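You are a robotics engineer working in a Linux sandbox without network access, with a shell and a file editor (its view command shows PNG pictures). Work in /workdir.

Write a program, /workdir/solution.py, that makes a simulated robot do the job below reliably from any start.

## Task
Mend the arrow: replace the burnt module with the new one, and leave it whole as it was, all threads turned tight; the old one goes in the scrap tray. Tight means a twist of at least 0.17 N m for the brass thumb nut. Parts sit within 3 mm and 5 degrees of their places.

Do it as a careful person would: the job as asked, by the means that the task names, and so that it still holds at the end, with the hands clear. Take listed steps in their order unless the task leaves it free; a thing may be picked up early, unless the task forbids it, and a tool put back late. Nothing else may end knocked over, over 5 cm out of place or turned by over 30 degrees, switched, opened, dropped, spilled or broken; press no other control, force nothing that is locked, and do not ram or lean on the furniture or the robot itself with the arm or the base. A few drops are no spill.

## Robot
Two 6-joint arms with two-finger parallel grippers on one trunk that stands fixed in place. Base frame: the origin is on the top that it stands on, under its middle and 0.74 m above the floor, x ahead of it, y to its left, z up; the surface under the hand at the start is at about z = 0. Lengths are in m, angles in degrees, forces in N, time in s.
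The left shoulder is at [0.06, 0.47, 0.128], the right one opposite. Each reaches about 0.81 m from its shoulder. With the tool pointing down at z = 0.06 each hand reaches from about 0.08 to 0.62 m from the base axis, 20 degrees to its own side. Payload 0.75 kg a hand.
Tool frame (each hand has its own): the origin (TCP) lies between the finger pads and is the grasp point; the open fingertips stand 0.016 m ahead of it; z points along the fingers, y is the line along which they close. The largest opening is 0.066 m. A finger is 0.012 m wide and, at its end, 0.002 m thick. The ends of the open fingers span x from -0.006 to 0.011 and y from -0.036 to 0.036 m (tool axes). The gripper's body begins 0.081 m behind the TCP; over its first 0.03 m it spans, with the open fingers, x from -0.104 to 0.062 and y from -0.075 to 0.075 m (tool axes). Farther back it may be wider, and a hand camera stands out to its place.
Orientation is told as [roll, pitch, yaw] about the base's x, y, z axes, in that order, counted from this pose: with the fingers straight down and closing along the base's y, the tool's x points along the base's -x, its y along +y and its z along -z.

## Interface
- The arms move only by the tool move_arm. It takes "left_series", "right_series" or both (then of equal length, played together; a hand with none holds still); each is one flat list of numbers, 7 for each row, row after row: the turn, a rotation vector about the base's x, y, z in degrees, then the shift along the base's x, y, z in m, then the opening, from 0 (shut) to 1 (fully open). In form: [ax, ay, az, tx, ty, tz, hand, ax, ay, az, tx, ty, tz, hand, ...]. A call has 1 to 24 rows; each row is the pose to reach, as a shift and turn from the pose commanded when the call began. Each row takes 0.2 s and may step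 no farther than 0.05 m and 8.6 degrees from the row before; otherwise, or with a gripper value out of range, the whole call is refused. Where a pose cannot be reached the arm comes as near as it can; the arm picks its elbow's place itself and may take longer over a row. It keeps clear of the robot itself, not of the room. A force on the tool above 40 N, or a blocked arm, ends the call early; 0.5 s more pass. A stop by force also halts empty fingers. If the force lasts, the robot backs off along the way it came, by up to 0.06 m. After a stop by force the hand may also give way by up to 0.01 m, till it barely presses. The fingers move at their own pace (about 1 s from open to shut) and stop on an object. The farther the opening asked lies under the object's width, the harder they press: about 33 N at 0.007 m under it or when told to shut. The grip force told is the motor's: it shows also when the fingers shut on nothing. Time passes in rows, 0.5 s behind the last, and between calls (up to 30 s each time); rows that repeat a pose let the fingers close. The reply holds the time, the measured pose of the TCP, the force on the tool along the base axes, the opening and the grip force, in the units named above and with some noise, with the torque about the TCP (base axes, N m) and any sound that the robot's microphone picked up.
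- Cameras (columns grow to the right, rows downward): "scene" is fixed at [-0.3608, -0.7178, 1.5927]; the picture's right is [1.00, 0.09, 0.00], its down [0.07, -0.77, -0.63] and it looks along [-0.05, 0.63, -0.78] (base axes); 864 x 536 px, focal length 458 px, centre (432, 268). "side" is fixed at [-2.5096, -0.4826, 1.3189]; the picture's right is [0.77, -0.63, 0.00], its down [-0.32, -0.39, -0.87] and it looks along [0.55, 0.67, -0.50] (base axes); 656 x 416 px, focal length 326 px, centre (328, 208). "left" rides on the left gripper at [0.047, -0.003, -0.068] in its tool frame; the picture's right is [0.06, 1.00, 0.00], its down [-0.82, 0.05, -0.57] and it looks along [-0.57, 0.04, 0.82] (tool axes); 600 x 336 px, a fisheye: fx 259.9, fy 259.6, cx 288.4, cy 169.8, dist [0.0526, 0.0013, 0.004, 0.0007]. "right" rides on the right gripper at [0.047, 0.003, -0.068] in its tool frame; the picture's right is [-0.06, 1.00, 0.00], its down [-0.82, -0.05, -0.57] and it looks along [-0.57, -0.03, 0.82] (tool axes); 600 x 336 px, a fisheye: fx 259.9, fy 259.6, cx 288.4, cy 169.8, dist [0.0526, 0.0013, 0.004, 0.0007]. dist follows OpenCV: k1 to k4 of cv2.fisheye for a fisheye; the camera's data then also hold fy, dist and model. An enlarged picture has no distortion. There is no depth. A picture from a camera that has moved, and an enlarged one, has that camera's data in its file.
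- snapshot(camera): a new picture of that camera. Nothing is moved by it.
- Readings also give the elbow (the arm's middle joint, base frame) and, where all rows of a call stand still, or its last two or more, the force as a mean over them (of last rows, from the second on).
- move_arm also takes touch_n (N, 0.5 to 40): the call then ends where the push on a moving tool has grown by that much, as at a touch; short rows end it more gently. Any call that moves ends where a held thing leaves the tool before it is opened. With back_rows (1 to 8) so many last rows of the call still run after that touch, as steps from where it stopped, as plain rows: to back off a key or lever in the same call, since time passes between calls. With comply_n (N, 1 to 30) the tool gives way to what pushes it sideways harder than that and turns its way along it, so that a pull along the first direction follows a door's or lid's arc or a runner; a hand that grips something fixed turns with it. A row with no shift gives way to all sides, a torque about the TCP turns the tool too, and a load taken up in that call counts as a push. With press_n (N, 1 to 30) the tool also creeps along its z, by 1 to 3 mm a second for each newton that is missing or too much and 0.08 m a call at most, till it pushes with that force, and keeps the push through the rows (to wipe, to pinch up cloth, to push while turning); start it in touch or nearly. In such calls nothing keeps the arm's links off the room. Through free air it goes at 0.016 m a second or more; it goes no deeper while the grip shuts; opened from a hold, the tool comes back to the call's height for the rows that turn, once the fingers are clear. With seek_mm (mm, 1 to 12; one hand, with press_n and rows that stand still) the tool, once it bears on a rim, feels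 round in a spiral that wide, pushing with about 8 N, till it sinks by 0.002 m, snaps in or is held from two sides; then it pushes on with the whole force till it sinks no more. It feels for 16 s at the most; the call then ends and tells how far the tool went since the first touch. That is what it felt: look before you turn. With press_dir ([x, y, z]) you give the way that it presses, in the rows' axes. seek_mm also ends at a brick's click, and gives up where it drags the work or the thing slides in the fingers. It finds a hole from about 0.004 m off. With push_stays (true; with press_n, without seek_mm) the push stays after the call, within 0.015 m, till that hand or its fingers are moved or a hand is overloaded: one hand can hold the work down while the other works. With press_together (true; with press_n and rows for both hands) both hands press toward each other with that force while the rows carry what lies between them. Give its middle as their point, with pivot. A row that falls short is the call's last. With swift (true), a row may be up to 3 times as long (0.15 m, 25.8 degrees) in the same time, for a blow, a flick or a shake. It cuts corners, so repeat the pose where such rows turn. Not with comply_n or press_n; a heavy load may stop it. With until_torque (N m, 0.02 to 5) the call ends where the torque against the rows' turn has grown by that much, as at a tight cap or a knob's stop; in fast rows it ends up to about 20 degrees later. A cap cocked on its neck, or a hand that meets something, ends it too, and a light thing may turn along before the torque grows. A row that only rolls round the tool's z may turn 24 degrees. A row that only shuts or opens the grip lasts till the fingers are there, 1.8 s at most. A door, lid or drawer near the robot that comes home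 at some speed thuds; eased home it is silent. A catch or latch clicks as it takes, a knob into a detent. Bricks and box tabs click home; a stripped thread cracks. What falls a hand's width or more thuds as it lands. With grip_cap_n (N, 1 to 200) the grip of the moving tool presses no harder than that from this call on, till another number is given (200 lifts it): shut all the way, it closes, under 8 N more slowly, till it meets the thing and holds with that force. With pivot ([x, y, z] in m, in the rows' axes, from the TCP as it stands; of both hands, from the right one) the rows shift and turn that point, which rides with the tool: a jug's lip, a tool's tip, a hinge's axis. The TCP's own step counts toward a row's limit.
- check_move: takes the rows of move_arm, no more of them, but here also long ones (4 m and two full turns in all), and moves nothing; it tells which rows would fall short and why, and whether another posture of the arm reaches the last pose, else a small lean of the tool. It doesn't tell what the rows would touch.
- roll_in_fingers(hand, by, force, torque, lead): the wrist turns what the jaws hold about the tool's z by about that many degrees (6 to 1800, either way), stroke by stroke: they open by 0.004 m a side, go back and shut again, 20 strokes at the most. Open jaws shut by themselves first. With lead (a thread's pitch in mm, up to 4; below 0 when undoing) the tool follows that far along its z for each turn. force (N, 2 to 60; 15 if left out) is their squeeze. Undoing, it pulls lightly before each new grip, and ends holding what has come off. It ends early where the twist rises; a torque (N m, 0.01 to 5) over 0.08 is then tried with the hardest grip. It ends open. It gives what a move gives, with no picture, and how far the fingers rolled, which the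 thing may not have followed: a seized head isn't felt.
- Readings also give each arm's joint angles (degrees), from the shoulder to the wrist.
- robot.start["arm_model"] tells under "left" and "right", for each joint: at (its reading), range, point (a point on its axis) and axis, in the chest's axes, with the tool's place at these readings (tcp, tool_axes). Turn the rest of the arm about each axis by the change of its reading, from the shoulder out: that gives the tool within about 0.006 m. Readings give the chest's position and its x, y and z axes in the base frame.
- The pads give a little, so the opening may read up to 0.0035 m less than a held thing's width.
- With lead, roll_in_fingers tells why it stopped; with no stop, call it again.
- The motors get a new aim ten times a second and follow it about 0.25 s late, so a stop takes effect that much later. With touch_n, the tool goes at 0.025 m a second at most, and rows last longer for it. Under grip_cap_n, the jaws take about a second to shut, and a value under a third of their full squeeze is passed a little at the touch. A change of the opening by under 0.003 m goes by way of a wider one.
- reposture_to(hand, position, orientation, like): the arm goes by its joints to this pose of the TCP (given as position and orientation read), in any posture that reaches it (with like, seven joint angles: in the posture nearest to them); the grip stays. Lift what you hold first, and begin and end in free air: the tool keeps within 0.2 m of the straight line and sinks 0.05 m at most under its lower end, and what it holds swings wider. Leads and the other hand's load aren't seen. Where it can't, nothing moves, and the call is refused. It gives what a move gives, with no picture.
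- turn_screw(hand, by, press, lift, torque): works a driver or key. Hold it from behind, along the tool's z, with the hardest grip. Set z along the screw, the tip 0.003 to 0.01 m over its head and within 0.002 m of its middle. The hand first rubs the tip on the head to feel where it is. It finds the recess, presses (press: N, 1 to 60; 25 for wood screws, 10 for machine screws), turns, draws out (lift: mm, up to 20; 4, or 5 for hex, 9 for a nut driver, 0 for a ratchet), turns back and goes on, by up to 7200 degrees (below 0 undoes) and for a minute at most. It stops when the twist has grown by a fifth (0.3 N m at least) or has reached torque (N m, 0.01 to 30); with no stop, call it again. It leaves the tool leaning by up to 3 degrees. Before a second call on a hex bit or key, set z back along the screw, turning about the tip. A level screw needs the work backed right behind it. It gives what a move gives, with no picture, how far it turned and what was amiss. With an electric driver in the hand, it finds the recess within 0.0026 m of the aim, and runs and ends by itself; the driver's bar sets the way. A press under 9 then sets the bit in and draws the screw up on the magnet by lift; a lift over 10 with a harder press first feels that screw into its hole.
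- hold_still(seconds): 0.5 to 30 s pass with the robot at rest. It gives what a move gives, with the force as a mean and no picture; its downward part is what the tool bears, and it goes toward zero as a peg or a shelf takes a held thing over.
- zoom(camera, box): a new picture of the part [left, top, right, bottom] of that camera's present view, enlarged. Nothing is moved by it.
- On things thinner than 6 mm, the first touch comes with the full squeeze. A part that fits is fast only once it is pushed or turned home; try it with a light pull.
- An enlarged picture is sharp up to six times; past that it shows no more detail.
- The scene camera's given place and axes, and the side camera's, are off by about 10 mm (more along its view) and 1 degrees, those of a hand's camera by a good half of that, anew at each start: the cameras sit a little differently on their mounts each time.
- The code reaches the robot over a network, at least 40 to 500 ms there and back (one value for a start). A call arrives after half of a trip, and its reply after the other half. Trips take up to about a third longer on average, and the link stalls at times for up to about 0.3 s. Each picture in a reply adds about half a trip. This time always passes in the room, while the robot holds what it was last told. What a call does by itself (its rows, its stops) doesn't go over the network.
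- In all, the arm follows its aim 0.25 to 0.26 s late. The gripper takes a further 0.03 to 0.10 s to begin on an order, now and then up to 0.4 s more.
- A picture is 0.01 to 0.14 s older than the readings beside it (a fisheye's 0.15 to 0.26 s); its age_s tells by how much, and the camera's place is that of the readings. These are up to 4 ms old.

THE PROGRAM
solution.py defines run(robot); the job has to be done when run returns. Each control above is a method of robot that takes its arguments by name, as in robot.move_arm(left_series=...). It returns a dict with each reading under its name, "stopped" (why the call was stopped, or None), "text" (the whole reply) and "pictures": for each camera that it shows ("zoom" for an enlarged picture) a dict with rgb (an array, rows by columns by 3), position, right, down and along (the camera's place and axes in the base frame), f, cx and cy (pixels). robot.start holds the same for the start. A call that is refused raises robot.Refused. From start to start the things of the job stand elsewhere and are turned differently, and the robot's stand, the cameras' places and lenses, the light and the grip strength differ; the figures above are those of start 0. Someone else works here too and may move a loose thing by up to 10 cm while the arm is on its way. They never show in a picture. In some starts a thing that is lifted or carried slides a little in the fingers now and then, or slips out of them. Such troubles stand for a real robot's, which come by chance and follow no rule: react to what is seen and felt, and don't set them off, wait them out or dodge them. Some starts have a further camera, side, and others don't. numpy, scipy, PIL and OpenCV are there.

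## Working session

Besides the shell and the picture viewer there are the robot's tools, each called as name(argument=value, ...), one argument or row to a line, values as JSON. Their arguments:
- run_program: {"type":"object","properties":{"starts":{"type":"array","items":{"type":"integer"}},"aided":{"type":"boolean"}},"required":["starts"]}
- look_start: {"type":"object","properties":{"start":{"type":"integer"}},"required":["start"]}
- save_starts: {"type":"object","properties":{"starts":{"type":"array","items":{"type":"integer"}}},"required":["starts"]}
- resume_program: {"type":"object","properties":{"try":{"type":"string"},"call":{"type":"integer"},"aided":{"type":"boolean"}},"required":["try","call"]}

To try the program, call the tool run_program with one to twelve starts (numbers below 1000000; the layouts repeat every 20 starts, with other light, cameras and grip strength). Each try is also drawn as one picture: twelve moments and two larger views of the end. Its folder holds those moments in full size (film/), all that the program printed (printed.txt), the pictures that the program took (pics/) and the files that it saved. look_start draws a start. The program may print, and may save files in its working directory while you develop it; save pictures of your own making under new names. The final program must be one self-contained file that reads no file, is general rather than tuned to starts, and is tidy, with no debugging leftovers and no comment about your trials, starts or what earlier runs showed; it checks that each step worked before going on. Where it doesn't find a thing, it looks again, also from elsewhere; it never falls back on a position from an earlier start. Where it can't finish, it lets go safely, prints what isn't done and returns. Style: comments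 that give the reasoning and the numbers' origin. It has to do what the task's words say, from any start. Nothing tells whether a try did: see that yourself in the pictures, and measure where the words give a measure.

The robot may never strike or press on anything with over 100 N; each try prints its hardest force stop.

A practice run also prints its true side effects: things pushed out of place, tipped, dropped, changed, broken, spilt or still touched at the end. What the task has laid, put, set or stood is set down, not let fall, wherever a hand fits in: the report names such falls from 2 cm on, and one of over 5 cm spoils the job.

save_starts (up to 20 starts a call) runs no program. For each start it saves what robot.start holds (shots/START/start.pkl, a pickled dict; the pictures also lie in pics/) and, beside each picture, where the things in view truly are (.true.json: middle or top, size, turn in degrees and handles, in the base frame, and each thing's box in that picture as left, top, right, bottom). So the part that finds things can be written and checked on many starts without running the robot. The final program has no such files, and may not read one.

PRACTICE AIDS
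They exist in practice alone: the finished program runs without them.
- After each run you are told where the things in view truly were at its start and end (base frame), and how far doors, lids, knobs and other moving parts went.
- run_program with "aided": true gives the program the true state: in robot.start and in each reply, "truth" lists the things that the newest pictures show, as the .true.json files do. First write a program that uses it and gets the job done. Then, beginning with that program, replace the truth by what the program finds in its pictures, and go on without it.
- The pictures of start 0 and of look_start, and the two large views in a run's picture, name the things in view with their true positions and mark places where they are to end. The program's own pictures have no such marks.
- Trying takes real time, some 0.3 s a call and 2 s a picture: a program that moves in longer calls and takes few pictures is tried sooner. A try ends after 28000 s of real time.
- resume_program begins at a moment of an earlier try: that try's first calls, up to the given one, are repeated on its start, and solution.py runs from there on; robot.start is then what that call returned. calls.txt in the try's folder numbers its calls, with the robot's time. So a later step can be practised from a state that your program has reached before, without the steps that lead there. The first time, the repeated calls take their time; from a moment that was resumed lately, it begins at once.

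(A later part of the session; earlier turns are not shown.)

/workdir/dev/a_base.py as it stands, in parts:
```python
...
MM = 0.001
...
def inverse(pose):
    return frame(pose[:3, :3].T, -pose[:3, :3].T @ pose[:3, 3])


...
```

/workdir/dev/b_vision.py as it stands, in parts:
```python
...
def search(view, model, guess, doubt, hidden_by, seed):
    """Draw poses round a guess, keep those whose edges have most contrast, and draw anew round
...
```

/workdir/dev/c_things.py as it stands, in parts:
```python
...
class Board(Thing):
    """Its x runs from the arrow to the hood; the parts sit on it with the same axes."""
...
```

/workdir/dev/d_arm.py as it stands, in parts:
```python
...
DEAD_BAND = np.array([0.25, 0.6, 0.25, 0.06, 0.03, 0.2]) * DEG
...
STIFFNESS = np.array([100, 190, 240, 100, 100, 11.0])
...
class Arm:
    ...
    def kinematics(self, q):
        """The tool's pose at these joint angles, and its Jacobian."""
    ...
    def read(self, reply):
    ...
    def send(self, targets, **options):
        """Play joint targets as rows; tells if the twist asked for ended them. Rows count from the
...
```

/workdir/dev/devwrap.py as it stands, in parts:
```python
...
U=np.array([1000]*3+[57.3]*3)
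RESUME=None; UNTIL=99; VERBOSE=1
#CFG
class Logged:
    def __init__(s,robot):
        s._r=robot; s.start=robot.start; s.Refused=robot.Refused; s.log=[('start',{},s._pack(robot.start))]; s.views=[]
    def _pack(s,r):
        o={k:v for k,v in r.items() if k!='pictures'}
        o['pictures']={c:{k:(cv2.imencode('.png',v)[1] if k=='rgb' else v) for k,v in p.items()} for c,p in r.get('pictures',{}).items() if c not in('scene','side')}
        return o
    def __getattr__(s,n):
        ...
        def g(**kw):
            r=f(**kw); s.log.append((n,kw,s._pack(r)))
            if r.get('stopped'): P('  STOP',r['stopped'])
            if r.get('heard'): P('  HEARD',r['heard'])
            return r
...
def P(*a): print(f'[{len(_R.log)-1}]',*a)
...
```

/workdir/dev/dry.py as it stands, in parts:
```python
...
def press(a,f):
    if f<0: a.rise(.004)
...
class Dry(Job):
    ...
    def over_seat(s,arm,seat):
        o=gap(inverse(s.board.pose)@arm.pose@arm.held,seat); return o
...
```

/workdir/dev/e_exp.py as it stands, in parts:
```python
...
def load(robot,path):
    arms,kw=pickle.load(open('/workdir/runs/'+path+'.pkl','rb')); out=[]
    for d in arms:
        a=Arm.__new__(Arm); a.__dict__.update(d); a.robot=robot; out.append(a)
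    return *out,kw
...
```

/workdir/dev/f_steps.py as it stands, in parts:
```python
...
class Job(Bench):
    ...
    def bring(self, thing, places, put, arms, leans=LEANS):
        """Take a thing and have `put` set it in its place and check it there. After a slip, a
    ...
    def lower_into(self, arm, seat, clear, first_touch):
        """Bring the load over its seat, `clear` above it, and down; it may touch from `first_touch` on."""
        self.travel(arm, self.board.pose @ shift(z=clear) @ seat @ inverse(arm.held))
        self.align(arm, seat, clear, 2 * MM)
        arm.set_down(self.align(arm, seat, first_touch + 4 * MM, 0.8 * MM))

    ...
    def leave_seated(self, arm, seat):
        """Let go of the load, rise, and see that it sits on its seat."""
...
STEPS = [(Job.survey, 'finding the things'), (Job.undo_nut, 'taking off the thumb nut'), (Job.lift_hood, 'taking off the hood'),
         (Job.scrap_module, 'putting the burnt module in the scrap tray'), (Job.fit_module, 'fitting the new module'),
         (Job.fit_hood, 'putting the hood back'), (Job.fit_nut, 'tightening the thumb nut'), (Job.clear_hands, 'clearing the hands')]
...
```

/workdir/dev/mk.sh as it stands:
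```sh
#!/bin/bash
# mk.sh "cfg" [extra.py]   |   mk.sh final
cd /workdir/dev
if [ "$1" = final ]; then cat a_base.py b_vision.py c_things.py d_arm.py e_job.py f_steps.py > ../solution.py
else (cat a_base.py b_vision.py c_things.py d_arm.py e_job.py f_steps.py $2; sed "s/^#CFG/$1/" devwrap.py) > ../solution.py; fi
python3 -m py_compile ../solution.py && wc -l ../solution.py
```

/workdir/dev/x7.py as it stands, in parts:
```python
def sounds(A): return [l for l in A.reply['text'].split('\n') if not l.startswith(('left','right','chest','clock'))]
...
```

```bash
cd /workdir/dev; cat b_vision.py; cd ../runs; for d in 035_*; do echo == $d; grep -a "HEARD\|TWIST" $d/printed.txt | tr '\n' ';'; echo; done; ls 035_start100
```

```text
# ---------------------------------------------------------------- pictures

LIGHT, YELLOW, BLUE, RED = range(4)     # the channels in which edges are sought


class View:
    """One picture with its lens. `pose` (camera in the world) and `masked` (pixels covered
    by the fingers) are filled in by the arm that took it."""

    def __init__(self, data, white=None):
        self.focal = np.array([data['f'], data.get('fy', data['f'])])
        self.middle = np.array([data['cx'], data['cy']]) - 0.5
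        self.dist = data.get('dist')
        self.pose = frame(orthonormal([data['right'], data['down'], data['along']]), data['position'])
        rgb = data['rgb'].astype(np.float32)
        self.size = np.array(rgb.shape[1::-1])
        self.masked, self.doubt = np.zeros(rgb.shape[:2], bool), np.zeros(6)
        if white is None:
            # The pale bench fills most of the brighter part of a wide view, so it serves as the
            # white reference against exposure and colour cast.
            grey = rgb.mean(2)
            low, high = np.percentile(grey, [72, 92])
            white = np.maximum(np.median(rgb[(grey >= low) & (grey <= high)], axis=0), 20)
        self.white, self.rgb = white, rgb / np.float32(white)
        r, g, b = self.rgb.transpose(2, 0, 1)
        self.channels = np.stack([(r + g + b) / 3, (r + g) / 2 - b, b - r, r - g])

    def project(self, points):
        """Pixels of points that are given in the camera's frame."""
        xy, z = points[..., :2], points[..., 2]
        if self.dist is None:
            scale = 1 / np.maximum(z, 1e-4)
        else:
            r = np.linalg.norm(xy, axis=-1) + 1e-12
            t = np.arctan2(r, z)
            scale = t * np.polyval([*self.dist[::-1], 1], t * t) / r
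        return xy * scale[..., None] * self.focal + self.middle

    def pixels(self, points):
        return self.project(apply(inverse(self.pose), points))

    def shows(self, pixels):
        inside = ((pixels > 3) & (pixels < self.size - 4)).all(-1)
        if self.dist is not None:       # a fisheye's picture is black beyond about 67 degrees
            inside &= np.linalg.norm((pixels - self.middle) / self.focal, axis=-1) < 1.17
        i = np.clip(np.round(pixels), 0, self.size - 1).astype(int)
        return inside & ~self.masked[i[..., 1], i[..., 0]]

    def sample(self, channel, pixels):
        where = [np.broadcast_to(channel, pixels.shape[:-1]), pixels[..., 1], pixels[..., 0]]
        return map_coordinates(self.channels, where, order=1, mode='nearest')


# An edge model is a table with one row for each point on an edge: its place (3), the edge's
# direction (3), a direction across it (3), and its look (3). The look is a channel, whether that
# rises (+1) or falls (-1) across the edge or may do either (0), and the least step that counts.

def edge(a, b, across, look, step=2 * MM):
    a, b = np.array(a, float), np.array(b, float)
    count = max(2, int(norm(b - a) / step) + 1)
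    rest = np.r_[(b - a) / norm(b - a), across, look]
    return np.hstack([np.linspace(a, b, count), np.tile(rest, (count, 1))])


def ring(centre, radius, look, count=40):
    t = np.arange(count) * 2 * np.pi / count
    out = np.c_[np.cos(t), np.sin(t), 0 * t]
    return np.hstack([np.array(centre) + radius * out, np.cross([0, 0, 1], out), out, np.tile(look, (count, 1))])


def bar_outline(eye, a, b, section, look, step=2 * MM):
    """The two outline edges, seen from `eye`, of a convex section that runs from a to b."""
    a, b, section = np.array(a, float), np.array(b, float), np.array(section, float)
    along = (b - a) / norm(b - a)
    rays = a + section - eye
    rays -= np.outer(rays @ along, along)
    ahead = rays.mean(0)
    bearing = np.arctan2(rays @ np.cross(along, ahead), rays @ ahead)
    return np.vstack([edge(a + section[i], b + section[i], way * np.cross(along, rays[i]) / norm(rays[i]), look, step)
                      for i, way in ((bearing.argmax(), 1), (bearing.argmin(), -1))])


def outline(eye, corners, look, count=70):
    """The outline of a convex body with these corners, seen from `eye`."""
    rays = corners - eye
    ahead = np.clip(0, rays.min(0), rays.max(0)) + 1e-6 * rays.mean(0)
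    right = np.cross(ahead, [0.6, 0.7, 0.1])
    plane = np.c_[rays @ right * norm(ahead), rays @ np.cross(ahead, right)] / (rays @ ahead)[:, None]
    hull = cv2.convexHull(np.float32(plane / abs(plane).max() * 1000), returnPoints=False)[:, 0]
    loop = rays[np.r_[hull, hull[0]]]
    far = np.linalg.norm(loop, axis=1)
    reached = np.r_[0, np.cumsum(np.linalg.norm(np.diff(loop / far[:, None], axis=0), axis=1))]
    i, part = np.divmod(np.interp((np.arange(count) + 0.5) / count * reached[-1], reached, np.arange(len(loop))), 1)
    i = i.astype(int)
    sides = loop[i + 1] - loop[i]
    along = sides / np.linalg.norm(sides, axis=1, keepdims=True)
    points = loop[i] + sides * part[:, None]
    return np.hstack([eye + points, along, np.cross(along, points) / far[i, None], np.tile(look, (count, 1))])


def rounded(width, length, radius, z, count=5):
    """The corners of a level oblong with rounded corners."""
    quarter = np.linspace(0, np.pi / 2, count)
    arc = np.c_[width / 2 - radius * (1 - np.cos(quarter)), length / 2 - radius * (1 - np.sin(quarter)), z + 0 * quarter]
    return np.vstack([arc * [x, y, 1] for x in (1, -1) for y in (1, -1)])


def behind_box(eye, points, pose, size, margin=0.0):
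    """Which points a box (standing on the origin of `pose`) hides from the eye; not those on its near faces."""
    back = inverse(pose @ shift(z=size[2] / 2))
    eye, half = apply(back, eye), np.array(size) / 2 + margin
    rays = apply(back, points) - eye
    rays[abs(rays) < 1e-9] = 1e-9
    a, b = (-half - eye) / rays, (half - eye) / rays
    enter, leave = np.minimum(a, b).max(1), np.maximum(a, b).min(1)
    return (enter < leave) & (leave > 0) & ((1 - enter) * np.linalg.norm(rays, axis=1) > 4 * MM)


def edge_normals(view, pose, rows):
    """Where the rows fall in the picture, with unit vectors along and across each edge."""
    points = apply(pose, rows[:, :3])
    pixels = view.project(points)
    along, across = (view.project(points + 1e-4 * rows[:, i:i + 3] @ pose[:3, :3].T) - pixels for i in (3, 6))
    along /= np.linalg.norm(along, axis=1, keepdims=True) + 1e-12
    normal = along[:, ::-1] * [-1, 1]
    normal *= np.where((normal * across).sum(1) < 0, -1, 1)[:, None]
    return pixels, along, normal


def seek_edges(view, pose, rows, reach):
    """For each row, the likeliest step in the picture within about `reach` pixels of it."""
    pixels, along, normal = edge_normals(view, pose, rows)
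    steps = np.arange(-int(1.5 * reach) - 3, int(1.5 * reach) + 4.0)
    spots = (pixels[:, None, None] + normal[:, None, None] * steps[:, None, None]
             + along[:, None, None] * np.array([-1.5, 0, 1.5])[:, None])
    profile = view.sample(rows[:, 9, None, None], spots).mean(2)
    slope = profile[:, 2:] - profile[:, :-2]
    sign = np.where(rows[:, 10:11] == 0, np.sign(slope[:, 1:-1]), rows[:, 10:11])
    left, top, right = slope[:, :-2] * sign, slope[:, 1:-1] * sign, slope[:, 2:] * sign
    strength = np.clip((left + right) / rows[:, 11:] - 0.5, 0, 1) * (top >= right) * (top > left)
    score = strength * np.sqrt(np.maximum(top, 0)) * np.exp(-0.5 * (steps[2:-2] / reach) ** 2)
    best = np.arange(len(rows)), score.argmax(1)
    left, top, right = left[best], top[best], right[best]
    offset = steps[best[1] + 2] + np.clip(0.5 * (left - right) / np.minimum(left - 2 * top + right, -1e-9), -0.5, 0.5)
    return pixels + normal * offset[:, None], normal, strength[best]


class Fit:
    """A model's pose in the world, as found in pictures. `share` is the part of its visible
    edge points that lie on an edge, and `count` their number."""

    def __init__(self, pose, share, count, covariance):
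        self.pose, self.share, self.count, self.covariance = pose, share, count, covariance


def visible_rows(view, model, pose, hidden_by):
    rows = model(apply(inverse(pose), view.pose[:3, 3]))
    points = apply(pose, rows[:, :3])
    keep = view.shows(view.pixels(points))
    for box in hidden_by:
        keep &= ~behind_box(view.pose[:3, 3], points, *box, margin=1.0 * MM)
    return rows[keep]


def search(view, model, guess, doubt, hidden_by, seed):
    """Draw poses round a guess, keep those whose edges have most contrast, and draw anew round
    them, ever more finely. This takes a fit past the wrong edges that lie near the right ones."""
    draw, mean, to_camera = np.random.default_rng(seed), np.zeros(6), inverse(view.pose)
    spread, weight = doubt, np.linalg.inv(doubt)
    for _ in range(9):
        rows = visible_rows(view, model, guess @ nudge(mean), hidden_by)
        rows = rows[::len(rows) // 110 + 1]
        if len(rows) < 5:
            break
        x = mean + draw.standard_normal((700, 6)) @ np.linalg.cholesky(spread).T
        moved = np.einsum('kij,nj->kni', Rotation.from_rotvec(x[:, 3:]).as_matrix(), rows[:, :3]) + x[:, None, :3]
        pixels = view.project(apply(to_camera @ guess, moved))
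        normal = edge_normals(view, to_camera @ guess @ nudge(mean), rows)[2]
        width = max(0.5 * np.median((pixels * normal).sum(2).std(0)), 0.006 * view.focal[0])
        blurred = np.array([cv2.blur(c, (2 * int(width * 0.7) + 1,) * 2) for c in view.channels])
        outer, inner = (np.clip(np.round(pixels + way * width * normal), 0, view.size - 1).astype(int) for way in (1, -1))
        channel = rows[:, 9].astype(int)
        step = blurred[channel, outer[..., 1], outer[..., 0]] - blurred[channel, inner[..., 1], inner[..., 0]]
        step = np.where(rows[:, 10] == 0, abs(step) / 2, step * rows[:, 10])
        score = (np.clip(step / rows[:, 11], -1, 2) * view.shows(pixels)).mean(1) - 0.004 * ((x @ weight) * x).sum(1)
        best = x[np.argsort(-score)[:35]]
        mean, spread = best.mean(0), np.cov(best.T) + 0.15 * spread
        if width <= 0.006 * view.focal[0]:
            break
    return mean


def fit_edges(shots, guess, doubt, x, hidden_by):
    """Move a model from the pose `guess` nudged by x until its edges lie on those of the pictures."""
    prior = np.linalg.inv(doubt)
    for angle in (0.025, 0.015, 0.009, 0.006, 0.006):     # how far off edges are sought, in radians
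        pose, found = guess @ nudge(x), []
        for view, model in shots:
            rows, to_camera = visible_rows(view, model, pose, hidden_by), inverse(view.pose)
            if len(rows):
                found.append((view, to_camera, rows, *seek_edges(view, to_camera @ pose, rows, angle * view.focal[0])))
        if not found:
            return Fit(guess, 0.0, 0, doubt)

        def misses(six):        # in radians, so that enlarged pictures count alike
            moved = guess @ nudge(six)
            return np.concatenate([((view.project(apply(to_camera @ moved, rows[:, :3])) - spot) * normal).sum(1)
                                   / view.focal[0] for view, to_camera, rows, spot, normal, _ in found])

        strength = np.concatenate([f[-1] for f in found])
        miss = misses(x)
        slopes = np.stack([misses(x + 1e-6 * unit) - miss for unit in np.eye(6)], 1) / 1e-6
        for k in range(5):
            scale = max(0.002, angle / (1.5 + k))
            # Neighbouring points err together, so five of them count as one.
            weight = strength / (1 + (miss / scale) ** 2) ** 2 / scale ** 2 / 5
            information = slopes.T @ (slopes * weight[:, None]) + prior
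            change = -np.linalg.solve(information, slopes.T @ (weight * miss) + prior @ x)
            x, miss = x + change, miss + slopes @ change
    good = (abs(miss) < 0.004) & (strength > 0.2)
    return Fit(guess @ nudge(x), good.mean(), int(good.sum()), np.linalg.inv(information))


def locate(shots, guess, axes, freedom, hidden_by=(), tries=3):
    """The best fit of a model near a guess.

    shots: pairs of a view and a model (a function of the eye's place in the model's frame), all
    taken from one place; freedom: how far the thing may be from the guess, along and about the
    axes of the pose `axes`; hidden_by: (pose, size) of boxes that may stand in the way."""
    view, model = shots[0]
    doubt = 1e-10 * np.eye(6)
    for pivot, amounts in ((axes, freedom), (view.pose, view.doubt)):
        pivot = inverse(guess) @ pivot
        turn = pivot[:3, :3]
        lever = np.block([[turn, np.cross(pivot[:3, 3], turn.T).T], [np.zeros((3, 3)), turn]]) * amounts
        doubt += lever @ lever.T
    fits = [fit_edges(shots, guess, doubt, np.zeros(6), hidden_by)]
    for seed in range(tries):
        if seed and max(fit.share for fit in fits) > 0.9:
            break
        fits.append(fit_edges(shots, guess, doubt, search(view, model, guess, doubt, hidden_by, seed), hidden_by))
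    return max(fits, key=lambda fit: fit.share * fit.count)


def grid(*axes):
    return np.stack(np.meshgrid(*axes, indexing='ij'), -1).reshape(-1, len(axes))


# The outline of one finger in the tool's frame, y counted outward from its pad. It was
# triangulated from pictures at several openings: the outer edge on the camera's side, the tip,
# and the pad's edge on the far side.
FINGER_BACK = np.array([(8.4, 1.55, 16), (14.29, 15.16, -14)]) * MM
FINGER_TIP = np.array([(8.4, -0.05, 16), (-1.4, -0.1, 16)]) * MM
FINGER_FAR = np.array([(-1.4, -0.14, 16), (-16.14, 4.02, -24)]) * MM
# A generous polygon round all that a finger covers in its hand's picture.
FINGER_COVER = np.array([(-2.5, -1, 16), (9.5, -1, 17), (9.5, 2, 17), (17, 17, -17), (25, 17, -30), (25, 120, -30),
                         (0, 120, -90), (-40, 7, -90)]) * MM


def on_finger(points, way, opening):
    return (points + [0, opening / 2, 0]) * [1, way, 1]


def finger_model(opening):
    rows = []
    for way in (1, -1):
        for ends, part, out, step in ((FINGER_BACK, (0.05, 0.9), (1, 0, 0), 1.2), (FINGER_TIP, (0.2, 0.8), (0, -way, 0), 0.5),
                                      (FINGER_FAR, (0.05, 1.0), (0, -way, 0), 1.5)):
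            a, b = on_finger(ends, way, opening)
            rows.append(edge(a + (b - a) * part[0], a + (b - a) * part[1], out, (LIGHT, 1, 0.1), step * MM))
    return lambda eye: np.vstack(rows)


def find_mount(pictures, told):
    """The camera's true pose in the tool's frame, from (view, opening) pairs that show the bare
    fingers. The told mount is off by some 5 mm and half a degree."""
    shots = []
    for view, opening in pictures:
        view.pose, view.doubt, view.masked = told, np.zeros(6), np.zeros_like(view.masked)
        shots.append((view, finger_model(opening)))
    fit = locate(shots, np.eye(4), told, amounts(7, 7, 7, 0.7, 0.7, 0.7), tries=5)
    return inverse(fit.pose) @ told, fit


def mask_fingers(view, mount, opening):
    mask = np.zeros(view.masked.shape, np.uint8)
    for way in (1, -1):
        corners = on_finger(FINGER_COVER, way, opening)
        outline = np.vstack([np.linspace(a, b, 12) for a, b in zip(corners, np.roll(corners, -1, 0))])
        pixels = np.clip(view.project(apply(inverse(mount), outline)), -5000, 5000)
        cv2.fillPoly(mask, [pixels.round().astype(np.int32)], 1)
    view.masked = mask > 0
== 035_start100
[222]   HEARD pop;[469] TWIST 0.48 <6s>;
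== 035_start103
[220]   HEARD pop;[270]   HEARD snap;[439] TWIST 0.50 <5s>;
== 035_start106
[217]   HEARD pop;[298]   HEARD snap;[487] TWIST 0.41 <8s>;
== 035_start109
[224]   HEARD pop;[312]   HEARD snap;[499] TWIST 0.33 <7s>;
== 035_start115
[245]   HEARD pop;[308]   HEARD snap;[506] TWIST 0.57 <10s>;
== 035_start119
[260]   HEARD pop;[301]   HEARD snap;[521] TWIST 0.39 <10s>;
calls.txt
film
film.png
fits.pkl
log.pkl
pics
printed.txt
solution.py
step0.pkl
step1.pkl
step2.pkl
step3.pkl
step4.pkl
step5.pkl
step6.pkl
step7.pkl
```

```bash
cd /workdir/runs; for d in 035_start100 035_start103 035_start106; do echo == $d; awk '/===== fit_module/{f=1} /===== fit_hood/{f=0} f' $d/printed.txt | grep -av "fit#\|settle" | tail -14 | cut -c1-220; done; tail -25 035_start100/printed.txt | cut -c1-400
```

```text
== 035_start100
[292]   held True [ -0.13   0.09 -20.71] tilt 0.6 
[292]   over_seat [ 0.42 -0.07 19.   -0.05 -0.04 -0.48] 
[293]   held True [ -0.13   0.04 -20.7 ] tilt 0.6 
[293]   over_seat [ 0.58  0.07 18.95 -0.13 -0.15 -0.54] 
[298]   held True [ -0.15  -0.   -20.67] tilt 0.4 
[298]   over_seat [-0.74 -0.24  8.37  0.34  0.44 -0.03] 
[299]   set_down 8.4 -> (133.1,127.1,33.9,y-43.8,t0.4) F [ 1.9  0.7 12.6] load (133.2,127.1,13.2,y-133.4,t0.7) 
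[300]   press left 8 -> (133.1,127.1,33.9,y-43.7,t0.2) F [ 0.7  0.3 10.8] other [-1.4  1.   0.3] 
[301]   press left 14 -> (133.1,127.1,33.9,y-43.7,t0.2) F [-0.9  0.6 19.8] other [ 0.   0.1 -0.6] 
[302]   press left 20 -> (133.0,127.1,33.8,y-43.7,t0.2) F [-0.1  0.2 26.6] other [-0.3  0.3 -0.7] 
[303]   held True [  0.5   -0.02 -21.  ] tilt 0.6 
[303]   over_seat [-0.04  0.88  0.08  0.45  0.27  0.03] 
[307]   off_seat new module [-0.34  1.08 -0.99  0.64  0.07  0.18] 
[307] CHECKPOINT 4 fit_module [('arrow sig', [0.177, 0.192, 0.024], -133.0, 0), ('grey hood', [0.245, 0.039, 0.014], -134.0, 0), ('new modul', [0.137, 0.128, 0.022], -133.0, 0), ('brass thu', [0.043, 0.219, 0.007], -48.0
== 035_start103
[256]   held True [-12.78   0.09 -23.75] tilt 39.8 
[257] travel left (275.7,68.1,61.0,y-43.3,t40.0) miss [-1.35 -0.19 10.95 -1.09 -0.26 -0.56] q [ 71.  10. 120. -59.  20.  74.] sag [-0.09  0.1  -0.19 -1.97 -0.58  2.74] 
[258]   held True [-15.66  -0.11 -25.39] tilt 41.2 
[258]   over_seat [ 2.16  0.43 29.55 -0.38 -0.64 -0.57] 
[261]   held True [-15.76  -0.08 -25.22] tilt 41.4 
[261]   over_seat [ 0.37 -0.2  20.33 -0.26 -0.06  0.08] 
[262]   held True [-15.86  -0.07 -25.02] tilt 41.6 
[262]   over_seat [ 0.31 -0.71 20.19 -0.43 -0.08  0.1 ] 
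[269]   held True [-15.75  -0.09 -25.26] tilt 41.4 
[269]   over_seat [-0.05  0.25  8.47  0.35 -0.12 -0.13] 
[270]   HEARD snap
[270]   set_down 8.5 -> (275.0,69.7,42.7,y-43.7,t42.2) F [-5.   6.  11.9] load (278.7,65.9,13.4,y-133.8,t0.8) 
[274]   off_seat new module [ 0.03  0.44  0.26 -0.53  0.52 -0.21] 
[274] CHECKPOINT 4 fit_module [('arrow sig', [0.318, 0.131, 0.024], -134.0, 0), ('grey hood', [0.24, 0.24, 0.014], -134.0, 0), ('new modul', [0.277, 0.067, 0.022], -134.0, 0), ('burnt mod', [0.342, -0.115, 0.014], 66.0, 
== 035_start106
[285]   held True [ -3.06   0.02 -23.31] tilt 13.7 
[288] travel left (382.1,49.5,56.6,y-170.7,t13.6) miss [-0.52 -0.42  1.96  0.03 -0.38  0.46] q [  47.   46.   53.   14.   87. -120.] sag [ 0.11 -0.62  0.32  0.09 -1.09 -0.22] <10s>
[289]   held True [ -3.38  -0.03 -23.14] tilt 14.1 
[289]   over_seat [ 0.35 -0.11 22.09  0.83 -0.    0.4 ] 
[290]   held True [ -3.48  -0.01 -22.98] tilt 14.4 
[290]   over_seat [ 0.28 -0.24 21.82  1.19 -0.17  0.52] 
[294]   held True [ -3.5   -0.01 -22.87] tilt 14.1 
[294]   over_seat [ 0.57  0.62  7.74 -0.48  0.34 -0.  ] 
[297]   held True [ -3.42   0.03 -23.  ] tilt 13.9 
[297]   over_seat [-0.15  0.01  7.02 -0.9   0.53 -0.05] 
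[298]   HEARD snap
[298]   set_down 7.0 -> (382.0,49.6,36.0,y-170.7,t14.8) F [ 4.  -2.9  8.1] load (379.4,49.4,12.9,y-80.6,t0.9) 
[302]   off_seat new module [-0.03 -0.84 -0.22 -0.34 -0.26 -0.04] 
[302] CHECKPOINT 4 fit_module [('arrow sig', [0.361, 0.12, 0.024], -80.0, 0), ('grey hood', [0.229, 0.08, 0.014], -80.0, 0), ('new modul', [0.388, 0.049, 0.022], -81.0, 0), ('brass thu', [0.27, -0.001, 0.007], -43.0, 0),
[452]   roll -10 -> (102.5,152.1,61.2,y-86.3,t0.5) J6 -3.4 lead -0.68 F [-0.9 -2.1 10.6] T [ 0.13 -0.02  0.3 ] op 0.024 
[453]   roll -10 -> (102.6,152.4,60.7,y-96.3,t0.4) J6 -13.4 lead -0.70 F [ 0.7 -2.5  7.2] T [ 0.07 -0.01  0.26] op 0.0235 
[454]   roll -10 -> (102.5,152.9,60.6,y-106.1,t0.4) J6 -23.3 lead -0.82 F [-0.2 -1.8  6.9] T [ 0.05 -0.08  0.39] op 0.0234 
[455]   roll -10 -> (102.8,153.2,60.4,y-115.6,t0.5) J6 -32.8 lead -1.35 F [-0.2  1.9  9.4] T [ 0.04 -0.06  0.49] op 0.0236 
[460]   fit#179 sign 0.89/238 (172.0,189.4,0.1,y-133.1,t0.3) d=[ 0.28 -0.45  0.1   0.05  0.27 -0.08] s=0.2 
[460]   fit#180 thumb nut 0.94/76 (102.6,151.7,40.5,y-133.1,t0.2) d=[-0.09  0.07 -0.6  -0.   -0.07 -0.  ] s=0.4 
[460]   off_seat thumb nut [ 0.01 -0.11 -0.6   0.05  0.05 -0.  ] 
[462]   settle [ 0.13 -0.3   0.11 -0.38 -0.62  0.01] 
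[463] GRIP thumb nut left 0.0238 (102.3,152.1,61.2,y63.2,t0.4) 
[463]   nut height 0.09 board (172.0,189.4,0.1,y-133.1,t0.3) 
[464]   press left 5 -> (102.3,152.1,61.2,y63.2,t0.4) F [ 1.3 -0.5  9.9] other [-0.9 -0.4 -0.5] 
[465]   roll -10 -> (102.3,152.2,60.2,y54.0,t0.4) J6 137.0 lead -0.91 F [-1.2  1.7  8.6] T [-0.1  -0.03  0.28] op 0.024 
[466]   roll -10 -> (102.2,152.4,59.3,y44.0,t0.3) J6 127.0 lead -0.87 F [-0.7 -1.1  7. ] T [-0.01  0.01  0.16] op 0.0235 
[467]   roll -10 -> (101.8,152.1,59.0,y35.2,t0.2) J6 118.1 lead -2.00 F [0.  1.5 6.1] T [-0.19  0.05  0.61] op 0.0236 
[468]   roll -10 -> (99.7,151.1,59.0,y24.3,t0.2) J6 107.6 lead -1.46 F [-0.5 -0.8  5.8] T [0.02 0.14 0.25] op 0.0238 
[469]   roll -10 -> (97.8,151.4,58.8,y14.2,t0.0) J6 97.6 lead -1.46 F [-3.  -3.8  8.8] T [-0.09  0.01  0.37] op 0.0233 
[469] TWIST 0.48 <6s>
[473]   fit#181 sign 0.95/264 (172.3,190.5,0.8,y-132.9,t0.5) d=[ 0.33  1.12  0.78  0.44 -0.17  0.16] s=0.2 
[473]   fit#182 thumb nut 0.89/71 (103.0,152.6,40.0,y-132.9,t0.5) d=[ 0.17  0.29 -0.24 -0.22  0.67  0.01] s=0.8 
[473]   off_seat thumb nut [-0.33 -0.08 -0.24 -0.34 -0.61  0.01] 
[473] CHECKPOINT 6 fit_nut [('arrow sig', [0.176, 0.19, 0.024], -133.0, 0), ('grey hood', [0.125, 0.135, 0.026], -133.0, 0), ('new modul', [0.136, 0.124, 0.022], -133.0, 0), ('brass thu', [0.106, 0.152, 0.047], -155.0, 0), ('burnt mod', [0.338, -0.051, 0.014], -93.0, 0), ('marked cl', [0.27, -0.53, 0.005], -90.0, 0), ('scrap tra', [0.339, -0.049, 0.012], 135.0, 0), ('gel glue ', [0.385, -0.725, 0.
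[473] ===== clear_hands
[474] travel left (260.0,446.5,220.0,y0.0,t0.0) miss [ 1.1  -0.31  0.1   0.03  0.08  0.31] q [  6. -30. 119.   1.  90.   7.] sag [-0.04 -0.01 -0.47  0.13 -0.65 -0.09] 
[474] CHECKPOINT 7 clear_hands [('arrow sig', [0.176, 0.19, 0.024], -133.0, 0), ('grey hood', [0.125, 0.135, 0.026], -133.0, 0), ('new modul', [0.136, 0.124, 0.022], -133.0, 0), ('brass thu', [0.106, 0.152, 0.047], -155.0, 0), ('burnt mod', [0.338, -0.051, 0.014], -93.0, 0), ('marked cl', [0.27, -0.53, 0.005], -90.0, 0), ('gel glue ', [0.385, -0.725, 0.061], -90.0, 0)]
The arrow is mended.
```

```bash
cd /workdir/runs; python3 - <<'E'
import pickle
L=pickle.load(open('035_start100/log.pkl','rb'))
for i in range(297,306):
    n,k,r=L[i]; print(i,n,{a:b for a,b in k.items() if 'series' not in a},r.get('heard'),r.get('left_position'),r.get('left_opening'),r.get('clock'))
print(L[299][2]['text'])
import json
for i in (298,303,307):
    for t in L[i][2].get('truth',[]):
        if 'modul' in t['name'] or 'arrow' in t['name']: print(i,t)
L=pickle.load(open('035_start106/log.pkl','rb'))
print(L[298][2]['text'])
for i in (297,302):
    for t in L[i][2].get('truth',[]):
        if 'modul' in t['name'] or 'arrow' in t['name']: print(i,t)
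E
sed -n 1,5p 035_start100/calls.txt; cat /workdir/start0/*.txt 2>/dev/null | head -5; ls /workdir
```

```text
297 move_arm {} None [0.1349, 0.1262, 0.0419] 0.0228 726.7
298 snapshot {'camera': 'left'} None None None None
299 move_arm {} None [0.1349, 0.1255, 0.034] 0.0228 730.7
300 move_arm {} None [0.1349, 0.1255, 0.034] 0.0228 732.5
301 move_arm {} None [0.1349, 0.1255, 0.034] 0.0228 734.3
302 move_arm {} None [0.1348, 0.1255, 0.0339] 0.0228 736.1
303 snapshot {'camera': 'left'} None None None None
304 move_arm {} None [0.1349, 0.1256, 0.0341] 0.0228 738.7
305 move_arm {'grip_cap_n': 200} None [0.1358, 0.1269, 0.0337] 0.0438 741.2
clock: 730.7
left_position: [0.1349, 0.1255, 0.034]
left_orientation: [-1.0, -0.2, -42.0]
left_wrist_force: [1.9, 0.7, 12.6]
left_mean force: [1.31, 0.55, 11.94]
left_wrist_torque: [0.18, 0.15, -0.07]
left_opening: 0.0228
left_finger_force: 33.1
left_joint angles: [77.3, 9.8, 0.0, 117.0, 0.9, 52.5, 34.7]
left_elbow: [0.0837, 0.3631, 0.413]
right_position: [0.2595, -0.4364, 0.224]
right_orientation: [4.2, 1.8, -0.9]
right_wrist_force: [0.2, -0.5, 0.0]
right_mean force: [-0.85, 0.47, -0.22]
right_wrist_torque: [-0.01, 0.03, -0.07]
right_opening: 0.0659
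right_finger_force: 0.0
right_joint angles: [5.3, -29.0, 0.0, 118.3, 4.4, 92.2, 6.2]
right_elbow: [-0.0329, -0.479, 0.4187]
left joints allow a turn about the tool's z of: [210.0, -140.0]
chest position: [0.0, 0.0, 0.1279]
chest axes: [[1.0, 0.0, 0.0001], [0.0, 1.0, 0.0001], [-0.0001, -0.0001, 1.0]]
298 {'name': 'arrow sign board', 'centre': [0.178, 0.192, 0.024], 'size': [0.24, 0.132, 0.047], 'yaw': -133.0, 'tilt': 0, 'foot_top_z': [0.0, 0.047]}
298 {'name': 'new module', 'centre': [0.137, 0.128, 0.03], 'size': [0.024, 0.046, 0.019], 'yaw': -133.0, 'tilt': 1, 'foot_top_z': [0.02, 0.039]}
298 {'name': 'burnt module', 'centre': [0.338, -0.051, 0.014], 'size': [0.024, 0.046, 0.019], 'yaw': -93.0, 'tilt': 0, 'foot_top_z': [0.004, 0.023]}
298 {'name': 'arrow sign leaflet', 'centre': [0.557, 0.044, 0.133], 'size': [0.42, 0.193, 0.265], 'yaw': -93.0, 'tilt': 0, 'foot_top_z': [0.0, 0.265]}
303 {'name': 'arrow sign board', 'centre': [0.177, 0.192, 0.024], 'size': [0.24, 0.132, 0.047], 'yaw': -133.0, 'tilt': 0, 'foot_top_z': [0.0, 0.047]}
303 {'name': 'new module', 'centre': [0.137, 0.127, 0.022], 'size': [0.024, 0.046, 0.019], 'yaw': -133.0, 'tilt': 0, 'foot_top_z': [0.012, 0.032]}
303 {'name': 'burnt module', 'centre': [0.338, -0.051, 0.014], 'size': [0.024, 0.046, 0.019], 'yaw': -93.0, 'tilt': 0, 'foot_top_z': [0.004, 0.023]}
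303 {'name': 'arrow sign leaflet', 'centre': [0.557, 0.044, 0.133], 'size': [0.42, 0.193, 0.265], 'yaw': -93.0, 'tilt': 0, 'foot_top_z': [0.0, 0.265]}
307 {'name': 'arrow sign board', 'centre': [0.177, 0.192, 0.024], 'size': [0.24, 0.132, 0.047], 'yaw': -133.0, 'tilt': 0, 'foot_top_z': [0.0, 0.047]}
307 {'name': 'new module', 'centre': [0.137, 0.128, 0.022], 'size': [0.024, 0.046, 0.019], 'yaw': -133.0, 'tilt': 0, 'foot_top_z': [0.012, 0.031]}
307 {'name': 'burnt module', 'centre': [0.338, -0.051, 0.014], 'size': [0.024, 0.046, 0.019], 'yaw': -93.0, 'tilt': 0, 'foot_top_z': [0.004, 0.023]}
307 {'name': 'arrow sign leaflet', 'centre': [0.557, 0.044, 0.133], 'size': [0.42, 0.193, 0.265], 'yaw': -93.0, 'tilt': 0, 'foot_top_z': [0.0, 0.265]}
clock: 576.3
left_position: [0.3885, 0.0441, 0.0379]
left_orientation: [1.9, -16.2, -166.7]
left_wrist_force: [4.0, -2.9, 8.1]
left_mean force: [6.91, -7.34, 9.08]
left_wrist_torque: [-0.06, -0.23, 0.15]
left_opening: 0.0229
left_finger_force: 33.2
left_joint angles: [46.9, 47.8, 0.0, 52.9, 15.0, 85.9, -121.5]
left_elbow: [0.2391, 0.2791, 0.2851]
right_position: [0.2684, -0.4386, 0.2263]
right_orientation: [3.7, -4.2, 0.6]
right_wrist_force: [0.9, -0.2, 0.4]
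right_mean force: [0.37, 0.02, 0.02]
right_wrist_torque: [0.0, 0.0, 0.05]
right_opening: 0.0658
right_finger_force: 0.1
right_joint angles: [5.5, -31.3, 0.0, 119.4, 3.3, 87.4, 4.6]
right_elbow: [-0.0441, -0.48, 0.4149]
left joints allow a turn about the tool's z of: [50.0, -290.0]
chest position: [0.0002, -0.0001, 0.1281]
chest axes: [[1.0, 0.0, 0.0001], [0.0, 1.0, 0.0], [-0.0001, 0.0, 1.0]]
heard: snap
297 {'name': 'arrow sign board', 'centre': [0.361, 0.12, 0.024], 'size': [0.24, 0.132, 0.047], 'yaw': -80.0, 'tilt': 0, 'foot_top_z': [0.0, 0.047]}
297 {'name': 'new module', 'centre': [0.388, 0.049, 0.029], 'size': [0.024, 0.046, 0.019], 'yaw': -81.0, 'tilt': 1, 'foot_top_z': [0.019, 0.038]}
297 {'name': 'burnt module', 'centre': [0.396, -0.114, 0.014], 'size': [0.024, 0.046, 0.019], 'yaw': 65.0, 'tilt': 0, 'foot_top_z': [0.004, 0.023]}
297 {'name': 'arrow sign leaflet', 'centre': [0.59, 0.039, 0.133], 'size': [0.42, 0.193, 0.265], 'yaw': -93.0, 'tilt': 0, 'foot_top_z': [0.0, 0.265]}
302 {'name': 'arrow sign board', 'centre': [0.361, 0.12, 0.024], 'size': [0.24, 0.132, 0.047], 'yaw': -80.0, 'tilt': 0, 'foot_top_z': [0.0, 0.047]}
302 {'name': 'new module', 'centre': [0.388, 0.049, 0.022], 'size': [0.024, 0.046, 0.019], 'yaw': -81.0, 'tilt': 0, 'foot_top_z': [0.012, 0.031]}
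302 {'name': 'burnt module', 'centre': [0.396, -0.114, 0.014], 'size': [0.024, 0.046, 0.019], 'yaw': 65.0, 'tilt': 0, 'foot_top_z': [0.004, 0.023]}
302 {'name': 'arrow sign leaflet', 'centre': [0.59, 0.039, 0.133], 'size': [0.42, 0.193, 0.265], 'yaw': -93.0, 'tilt': 0, 'foot_top_z': [0.0, 0.265]}
1 2.5 s move_arm
2 5.8 s move_arm
3 6.3 s snapshot
4 7.1 s zoom
5 13.2 s move_arm
__pycache__
dev
lib0.py
mont.py
pics
runs
shots
solution.py
start0
```

```bash
cd /workdir; cat > solution.py <<'E'
def run(robot):
    def show(tag):
        r=robot.snapshot(camera='left')
        print(tag,[(t['name'][:9],t['centre'],t['tilt'],t['foot_top_z']) for t in r['truth'] if 'new mod' in t['name'] or 'board' in t['name']])
    g=0.0
    show('start')
    for k in range(8):
        r=robot.move_arm(left_series=[0,0,0,0,0,0.002,g, 0,0,0,0,0,0.004,g, 0,0,0,0,0,0.004,g])
        print(k,r['left_position'],r['left_wrist_force'],r.get('heard'),r['stopped'])
        if k>2: show(k)
E
sed -n 299,304p runs/035_start100/calls.txt
```

```text
299 730.7 s move_arm
300 732.5 s move_arm
301 734.3 s move_arm
302 736.1 s move_arm
303 736.6 s snapshot
304 738.7 s move_arm
```

resume_program(
  try="035_start100",
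  call=303,
  aided=true,
)

```text
start 100: the program ran to its end; ended at 755 s after 14 calls; force stops 0; side effects: arrow module is still touched; picture: runs/036_start100/film.png
truly, at the start (base frame, m): arrow sign board middle [0.179, 0.191, 0.024], turned -132.0 degrees; grey hood middle [0.129, 0.135, 0.026], turned -132.0 degrees; new module middle [0.17, -0.061, 0.01], turned 155.0 degrees; brass thumb nut middle [0.11, 0.152, 0.047], turned -132.0 degrees; scrap tray top [0.339, -0.049, 0.004], turned 135.0 degrees; cocktail sign leaflet middle [0.569, -0.53, 0.133], turned -90.0 degrees; orange neon curl middle [0.391, -0.34, 0.008], turned -98.0 degrees; marked clear plate middle [0.27, -0.53, 0.005], turned -90.0 degrees; blue neon vee middle [0.294, -0.315, 0.008], turned -86.0 degrees; gel glue bottle middle [0.385, -0.725, 0.061], turned -90.0 degrees; long blue neon stroke middle [0.195, -0.315, 0.008], turned -93.0 degrees; yellow neon reel middle [0.545, 0.405, 0.018], turned -138.0 degrees; orange neon arc middle [0.225, 0.714, 0.008], turned 180.0 degrees; orange neon reel middle [0.575, 0.69, 0.018], turned -138.0 degrees
truly, at the end (base frame, m): arrow sign board middle [0.175, 0.207, 0.024], turned -134.0 degrees; grey hood middle [0.245, 0.039, 0.014], turned -134.0 degrees; new module middle [0.132, 0.145, 0.028], turned -134.0 degrees; brass thumb nut middle [0.043, 0.219, 0.007], turned -48.0 degrees; burnt module middle [0.338, -0.051, 0.014], turned -93.0 degrees; scrap tray top [0.339, -0.049, 0.004], turned 135.0 degrees; marked clear plate middle [0.27, -0.53, 0.005], turned -90.0 degrees; blue neon vee middle [0.294, -0.315, 0.008], turned -86.0 degrees; long blue neon stroke middle [0.195, -0.315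, 0.008], turned -93.0 degrees; orange neon curl middle [0.391, -0.34, 0.008], turned -98.0 degrees; scrap tray middle [0.339, -0.049, 0.012], turned 135.0 degrees; cocktail sign leaflet middle [0.569, -0.53, 0.133], turned -90.0 degrees; gel glue bottle middle [0.385, -0.725, 0.061], turned -90.0 degrees; arrow sign leaflet middle [0.557, 0.044, 0.133], turned -93.0 degrees
start [('arrow sig', [0.177, 0.192, 0.024], 0, [0.0, 0.047]), ('new modul', [0.137, 0.127, 0.022], 0, [0.012, 0.032])]
0 [0.1349, 0.1259, 0.0337] [0.2, -2.0, 18.2] None None
1 [0.1349, 0.1262, 0.0336] [0.2, -3.5, 10.2] snap None
2 [0.1342, 0.1282, 0.0338] [1.0, -7.4, 6.1] pop None
3 [0.1333, 0.1316, 0.0341] [1.3, -6.2, 2.8] snap None
3 [('arrow sig', [0.176, 0.198, 0.024], 0, [0.0, 0.047]), ('new modul', [0.136, 0.134, 0.022], 2, [0.012, 0.032])]
4 [0.1326, 0.1344, 0.0342] [0.5, -5.5, -1.7] None None
4 [('arrow sig', [0.176, 0.201, 0.024], 0, [0.0, 0.047]), ('new modul', [0.135, 0.137, 0.022], 2, [0.012, 0.033])]
5 [0.1314, 0.1385, 0.0348] [0.6, -3.5, -3.9] pop None
5 [('arrow sig', [0.175, 0.205, 0.024], 0, [0.0, 0.047]), ('new modul', [0.134, 0.141, 0.023], 3, [0.012, 0.034])]
6 [0.1304, 0.1406, 0.0367] [0.2, -2.9, -5.5] None None
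6 [('arrow sig', [0.175, 0.207, 0.024], 0, [0.0, 0.047]), ('new modul', [0.133, 0.144, 0.025], 4, [0.014, 0.037])]
7 [0.1301, 0.1429, 0.0392] [0.0, -2.1, -5.1] None None
7 [('arrow sig', [0.175, 0.207, 0.024], 0, [0.0, 0.047]), ('new modul', [0.132, 0.145, 0.028], 4, [0.016, 0.039])]
```

```bash
cd /workdir/dev; python3 - <<'E'
s=open('devwrap.py').read()
s=s.replace("RESUME=None; UNTIL=99; VERBOSE=1","RESUME=None; UNTIL=99; VERBOSE=1; REPLAY=None")
s=s.replace("""s.log=[('start',{},s._pack(robot.start))]; s.views=[]
""","""s.log=[('start',{},s._pack(robot.start))]; s.views=[]; s.old=[]
        if REPLAY:
            import re
            first=int(re.search(r'\\[(\\d+)\\] CHECKPOINT %d'%RESUME[1],open(f'/workdir/runs/{RESUME[0]}/printed.txt').read()).group(1))
            L=_pk.load(open(f'/workdir/runs/{RESUME[0]}/log.pkl','rb')); s.log=L[:first+1]; s.old=L[first+1:REPLAY+1]
""")
s=s.replace("""            r=f(**kw); s.log""","""            if s.old:
                on,ok,r=s.old.pop(0); assert on==n,(on,n)
                assert all(np.allclose(ok[k],kw[k],atol=2e-4) for k in ok if 'series' in k),'replay differs'
                r=dict(r,pictures={c:{k:(cv2.imdecode(v,1) if k=='rgb' else v) for k,v in p.items()} for c,p in r['pictures'].items()})
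            else: r=f(**kw)
            s.log""")
open('devwrap.py','w').write(s)
E
grep -a "CHECKPOINT" ../runs/035_start100/printed.txt | cut -c1-40
cat > x11.py <<'E'
def _push(arm,F):
    torques = arm.kinematics(arm.q + arm.offset)[1][:3].T @ F
    push = torques / STIFFNESS + DEAD_BAND * np.clip(torques / 0.3, -1, 1)
    arm.send(list(np.linspace(arm.q + arm.lead, arm.q + push, 4)[1:]) + [arm.q + push])
    P('push',F,(inverse(BP)@arm.pose)[:3,3]*1000,arm.force)
def _exp(self):
    def put(arm):
        global BP
        self.sounds.clear()
        self.lower_into(arm, Board.SOCKET, 20 * MM, 5 * MM)
        for force in (8, 14, 20):
            arm.press(force)
        self.over_seat(arm, Board.SOCKET)
        BP=self.board.pose
        for f in (10,5,2,8):
            _push(arm,np.array([0,0,-f]))
        for d in ((3,0),(-3,0),(0,3),(0,-3),(0,0)):
            P(d)
            _push(arm,BP[:3,:3]@[*d,-8])
            self.over_seat(arm, Board.SOCKET)
        self.leave_seated(arm, Board.SOCKET)
    self.bring(self.new, lambda: [self.board.pose @ Board.SOCKET], put, [self.left])
STEPS[4]=(_exp,'exp')
E
./mk.sh "RESUME=('035_start100',3);UNTIL=4;REPLAY=303" x11.py
```

```text
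[51] CHECKPOINT 0 survey [('arrow sig', 
[173] CHECKPOINT 1 undo_nut [('arrow sig
[200] CHECKPOINT 2 lift_hood [('arrow si
[238] CHECKPOINT 3 scrap_module [('arrow
[307] CHECKPOINT 4 fit_module [('arrow s
[335] CHECKPOINT 5 fit_hood [('arrow sig
[473] CHECKPOINT 6 fit_nut [('arrow sig'
[474] CHECKPOINT 7 clear_hands [('arrow 
1913 ../solution.py
```

resume_program(
  try="035_start100",
  call=303,
  aided=true,
)

```text
start 100: the program ran to its end; ended at 781 s after 18 calls; force stops 0; side effects: none; picture: runs/037_start100/film.png
truly, at the start (base frame, m): arrow sign board middle [0.179, 0.191, 0.024], turned -132.0 degrees; grey hood middle [0.129, 0.135, 0.026], turned -132.0 degrees; new module middle [0.17, -0.061, 0.01], turned 155.0 degrees; brass thumb nut middle [0.11, 0.152, 0.047], turned -132.0 degrees; scrap tray top [0.339, -0.049, 0.004], turned 135.0 degrees; cocktail sign leaflet middle [0.569, -0.53, 0.133], turned -90.0 degrees; orange neon curl middle [0.391, -0.34, 0.008], turned -98.0 degrees; marked clear plate middle [0.27, -0.53, 0.005], turned -90.0 degrees; blue neon vee middle [0.294, -0.315, 0.008], turned -86.0 degrees; gel glue bottle middle [0.385, -0.725, 0.061], turned -90.0 degrees; long blue neon stroke middle [0.195, -0.315, 0.008], turned -93.0 degrees; yellow neon reel middle [0.545, 0.405, 0.018], turned -138.0 degrees; orange neon arc middle [0.225, 0.714, 0.008], turned 180.0 degrees; orange neon reel middle [0.575, 0.69, 0.018], turned -138.0 degrees
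truly, at the end (base frame, m): arrow sign board middle [0.178, 0.192, 0.024], turned -133.0 degrees; grey hood middle [0.245, 0.039, 0.014], turned -134.0 degrees; new module middle [0.137, 0.127, 0.022], turned -133.0 degrees; brass thumb nut middle [0.043, 0.219, 0.007], turned -48.0 degrees; burnt module middle [0.338, -0.051, 0.014], turned -93.0 degrees; scrap tray top [0.339, -0.049, 0.004], turned 135.0 degrees; marked clear plate middle [0.27, -0.53, 0.005], turned -90.0 degrees; blue neon vee middle [0.294, -0.315, 0.008], turned -86.0 degrees; long blue neon stroke middle [0.195, -0.315, 0.008], turned -93.0 degrees; orange neon curl middle [0.391, -0.34, 0.008], turned -98.0 degrees; scrap tray middle [0.339, -0.049, 0.012], turned 135.0 degrees; cocktail sign leaflet middle [0.569, -0.53, 0.133], turned -90.0 degrees; gel glue bottle middle [0.385, -0.725, 0.061], turned -90.0 degrees; arrow sign leaflet middle [0.557, 0.044, 0.133], turned -93.0 degrees
 0.98/64 (173.6,192.3,1.0,y-133.4,t0.1) d=[ 0.23  0.23  1.03  0.   -0.12 -0.07] s=0.9 
[309]   over_seat [ 0.13  1.   -0.19  0.4   0.23  0.08] 
[309] (-3, 0)
[310] push [ 2.1   2.18 -7.99] [74.67 15.44 33.07] [-1.7  0.2 11.6]
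[311]   fit#42 new module 0.92/46 (133.5,126.9,12.8,y-133.3,t0.5) d=[-0.04  0.01  0.03 -0.03 -0.   -0.01] s=0.4 
[311]   held True [  0.48  -0.02 -21.01] tilt 0.7 
[311]   fit#43 sign 0.97/62 (173.6,192.5,1.1,y-133.4,t0.1) d=[ 0.01  0.2   1.11  0.02 -0.07 -0.01] s=0.9 
[311]   over_seat [ 0.22  1.   -0.27  0.37  0.24  0.08] 
[311] (0, 3)
[312] push [ 2.22 -2.07 -7.99] [74.6  15.52 33.07] [-1.5  1.3 12.2]
[313]   fit#44 new module 0.92/46 (133.6,126.9,12.8,y-133.3,t0.5) d=[-0.01  0.01  0.02  0.06  0.05  0.  ] s=0.4 
[313]   held True [  0.47  -0.03 -20.99] tilt 0.6 
[313]   fit#45 sign 0.97/62 (173.7,192.6,1.2,y-133.4,t0.1) d=[ 0.1   0.05  1.16  0.01 -0.07  0.01] s=0.9 
[313]   over_seat [ 0.26  1.01 -0.31  0.29  0.25  0.07] 
[313] (0, -3)
[314] push [-2.14  2.05 -8.01] [74.74 15.51 33.07] [ 3.3 -1.6 13.7]
[315]   fit#46 new module 0.90/45 (133.5,126.8,12.8,y-133.4,t0.5) d=[ 0.01 -0.   -0.01 -0.02 -0.01 -0.02] s=0.4 
[315]   held True [  0.48  -0.02 -21.01] tilt 0.6 
[315]   fit#47 sign 0.97/62 (173.6,192.5,1.2,y-133.4,t0.1) d=[-0.08 -0.09  1.17  0.01 -0.06 -0.01] s=0.9 
[315]   over_seat [ 0.26  1.02 -0.34  0.31  0.25  0.06] 
[315] (0, 0)
[316] push [ 0.04 -0.01 -8.  ] [74.67 15.44 33.07] [-0.3  0.1 14.4]
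[317]   fit#48 new module 0.92/46 (133.5,126.9,12.8,y-133.4,t0.5) d=[-0.    0.01  0.   -0.05 -0.05  0.  ] s=0.4 
[317]   held True [  0.47  -0.02 -21.01] tilt 0.7 
[317]   fit#49 sign 0.95/61 (173.7,192.6,1.2,y-133.5,t0.1) d=[ 0.05  0.11  1.22  0.01 -0.06 -0.04] s=0.9 
[317]   over_seat [ 0.28  1.04 -0.39  0.39  0.25  0.1 ] 
[321]   fit#50 sign 0.93/138 (173.6,192.8,1.1,y-133.4,t0.3) d=[-0.06  0.18  1.11 -0.07 -0.27  0.03] s=0.2 
[321]   fit#51 new module 1.00/72 (133.7,127.0,11.9,y-133.2,t1.0) d=[ 0.8  -0.95 -1.15 -0.33 -0.67  0.19] s=0.5 
[321]   off_seat new module [ 0.14  1.23 -1.16  0.72  0.22  0.19] 
[321] CHECKPOINT 4 _exp [('arrow sig', [0.178, 0.192, 0.024], -133.0, 0), ('grey hood', [0.245, 0.039, 0.014], -134.0, 0), ('new modul', [0.137, 0.127, 0.022], -133.0, 0), ('brass thu', [0.043, 0.219, 0.007], -48.0, 0), ('burnt mod', [0.338, -0.051, 0.014], -93.0, 0), ('marked cl', [0.27, -0.53, 0.005], -90.0, 0), ('scrap tra', [0.339, -0.049, 0.012], 135.0, 0), ('gel glue ', [0.385, -0.725, 0.061], -90.0, 0)]
The arrow is mended.
```

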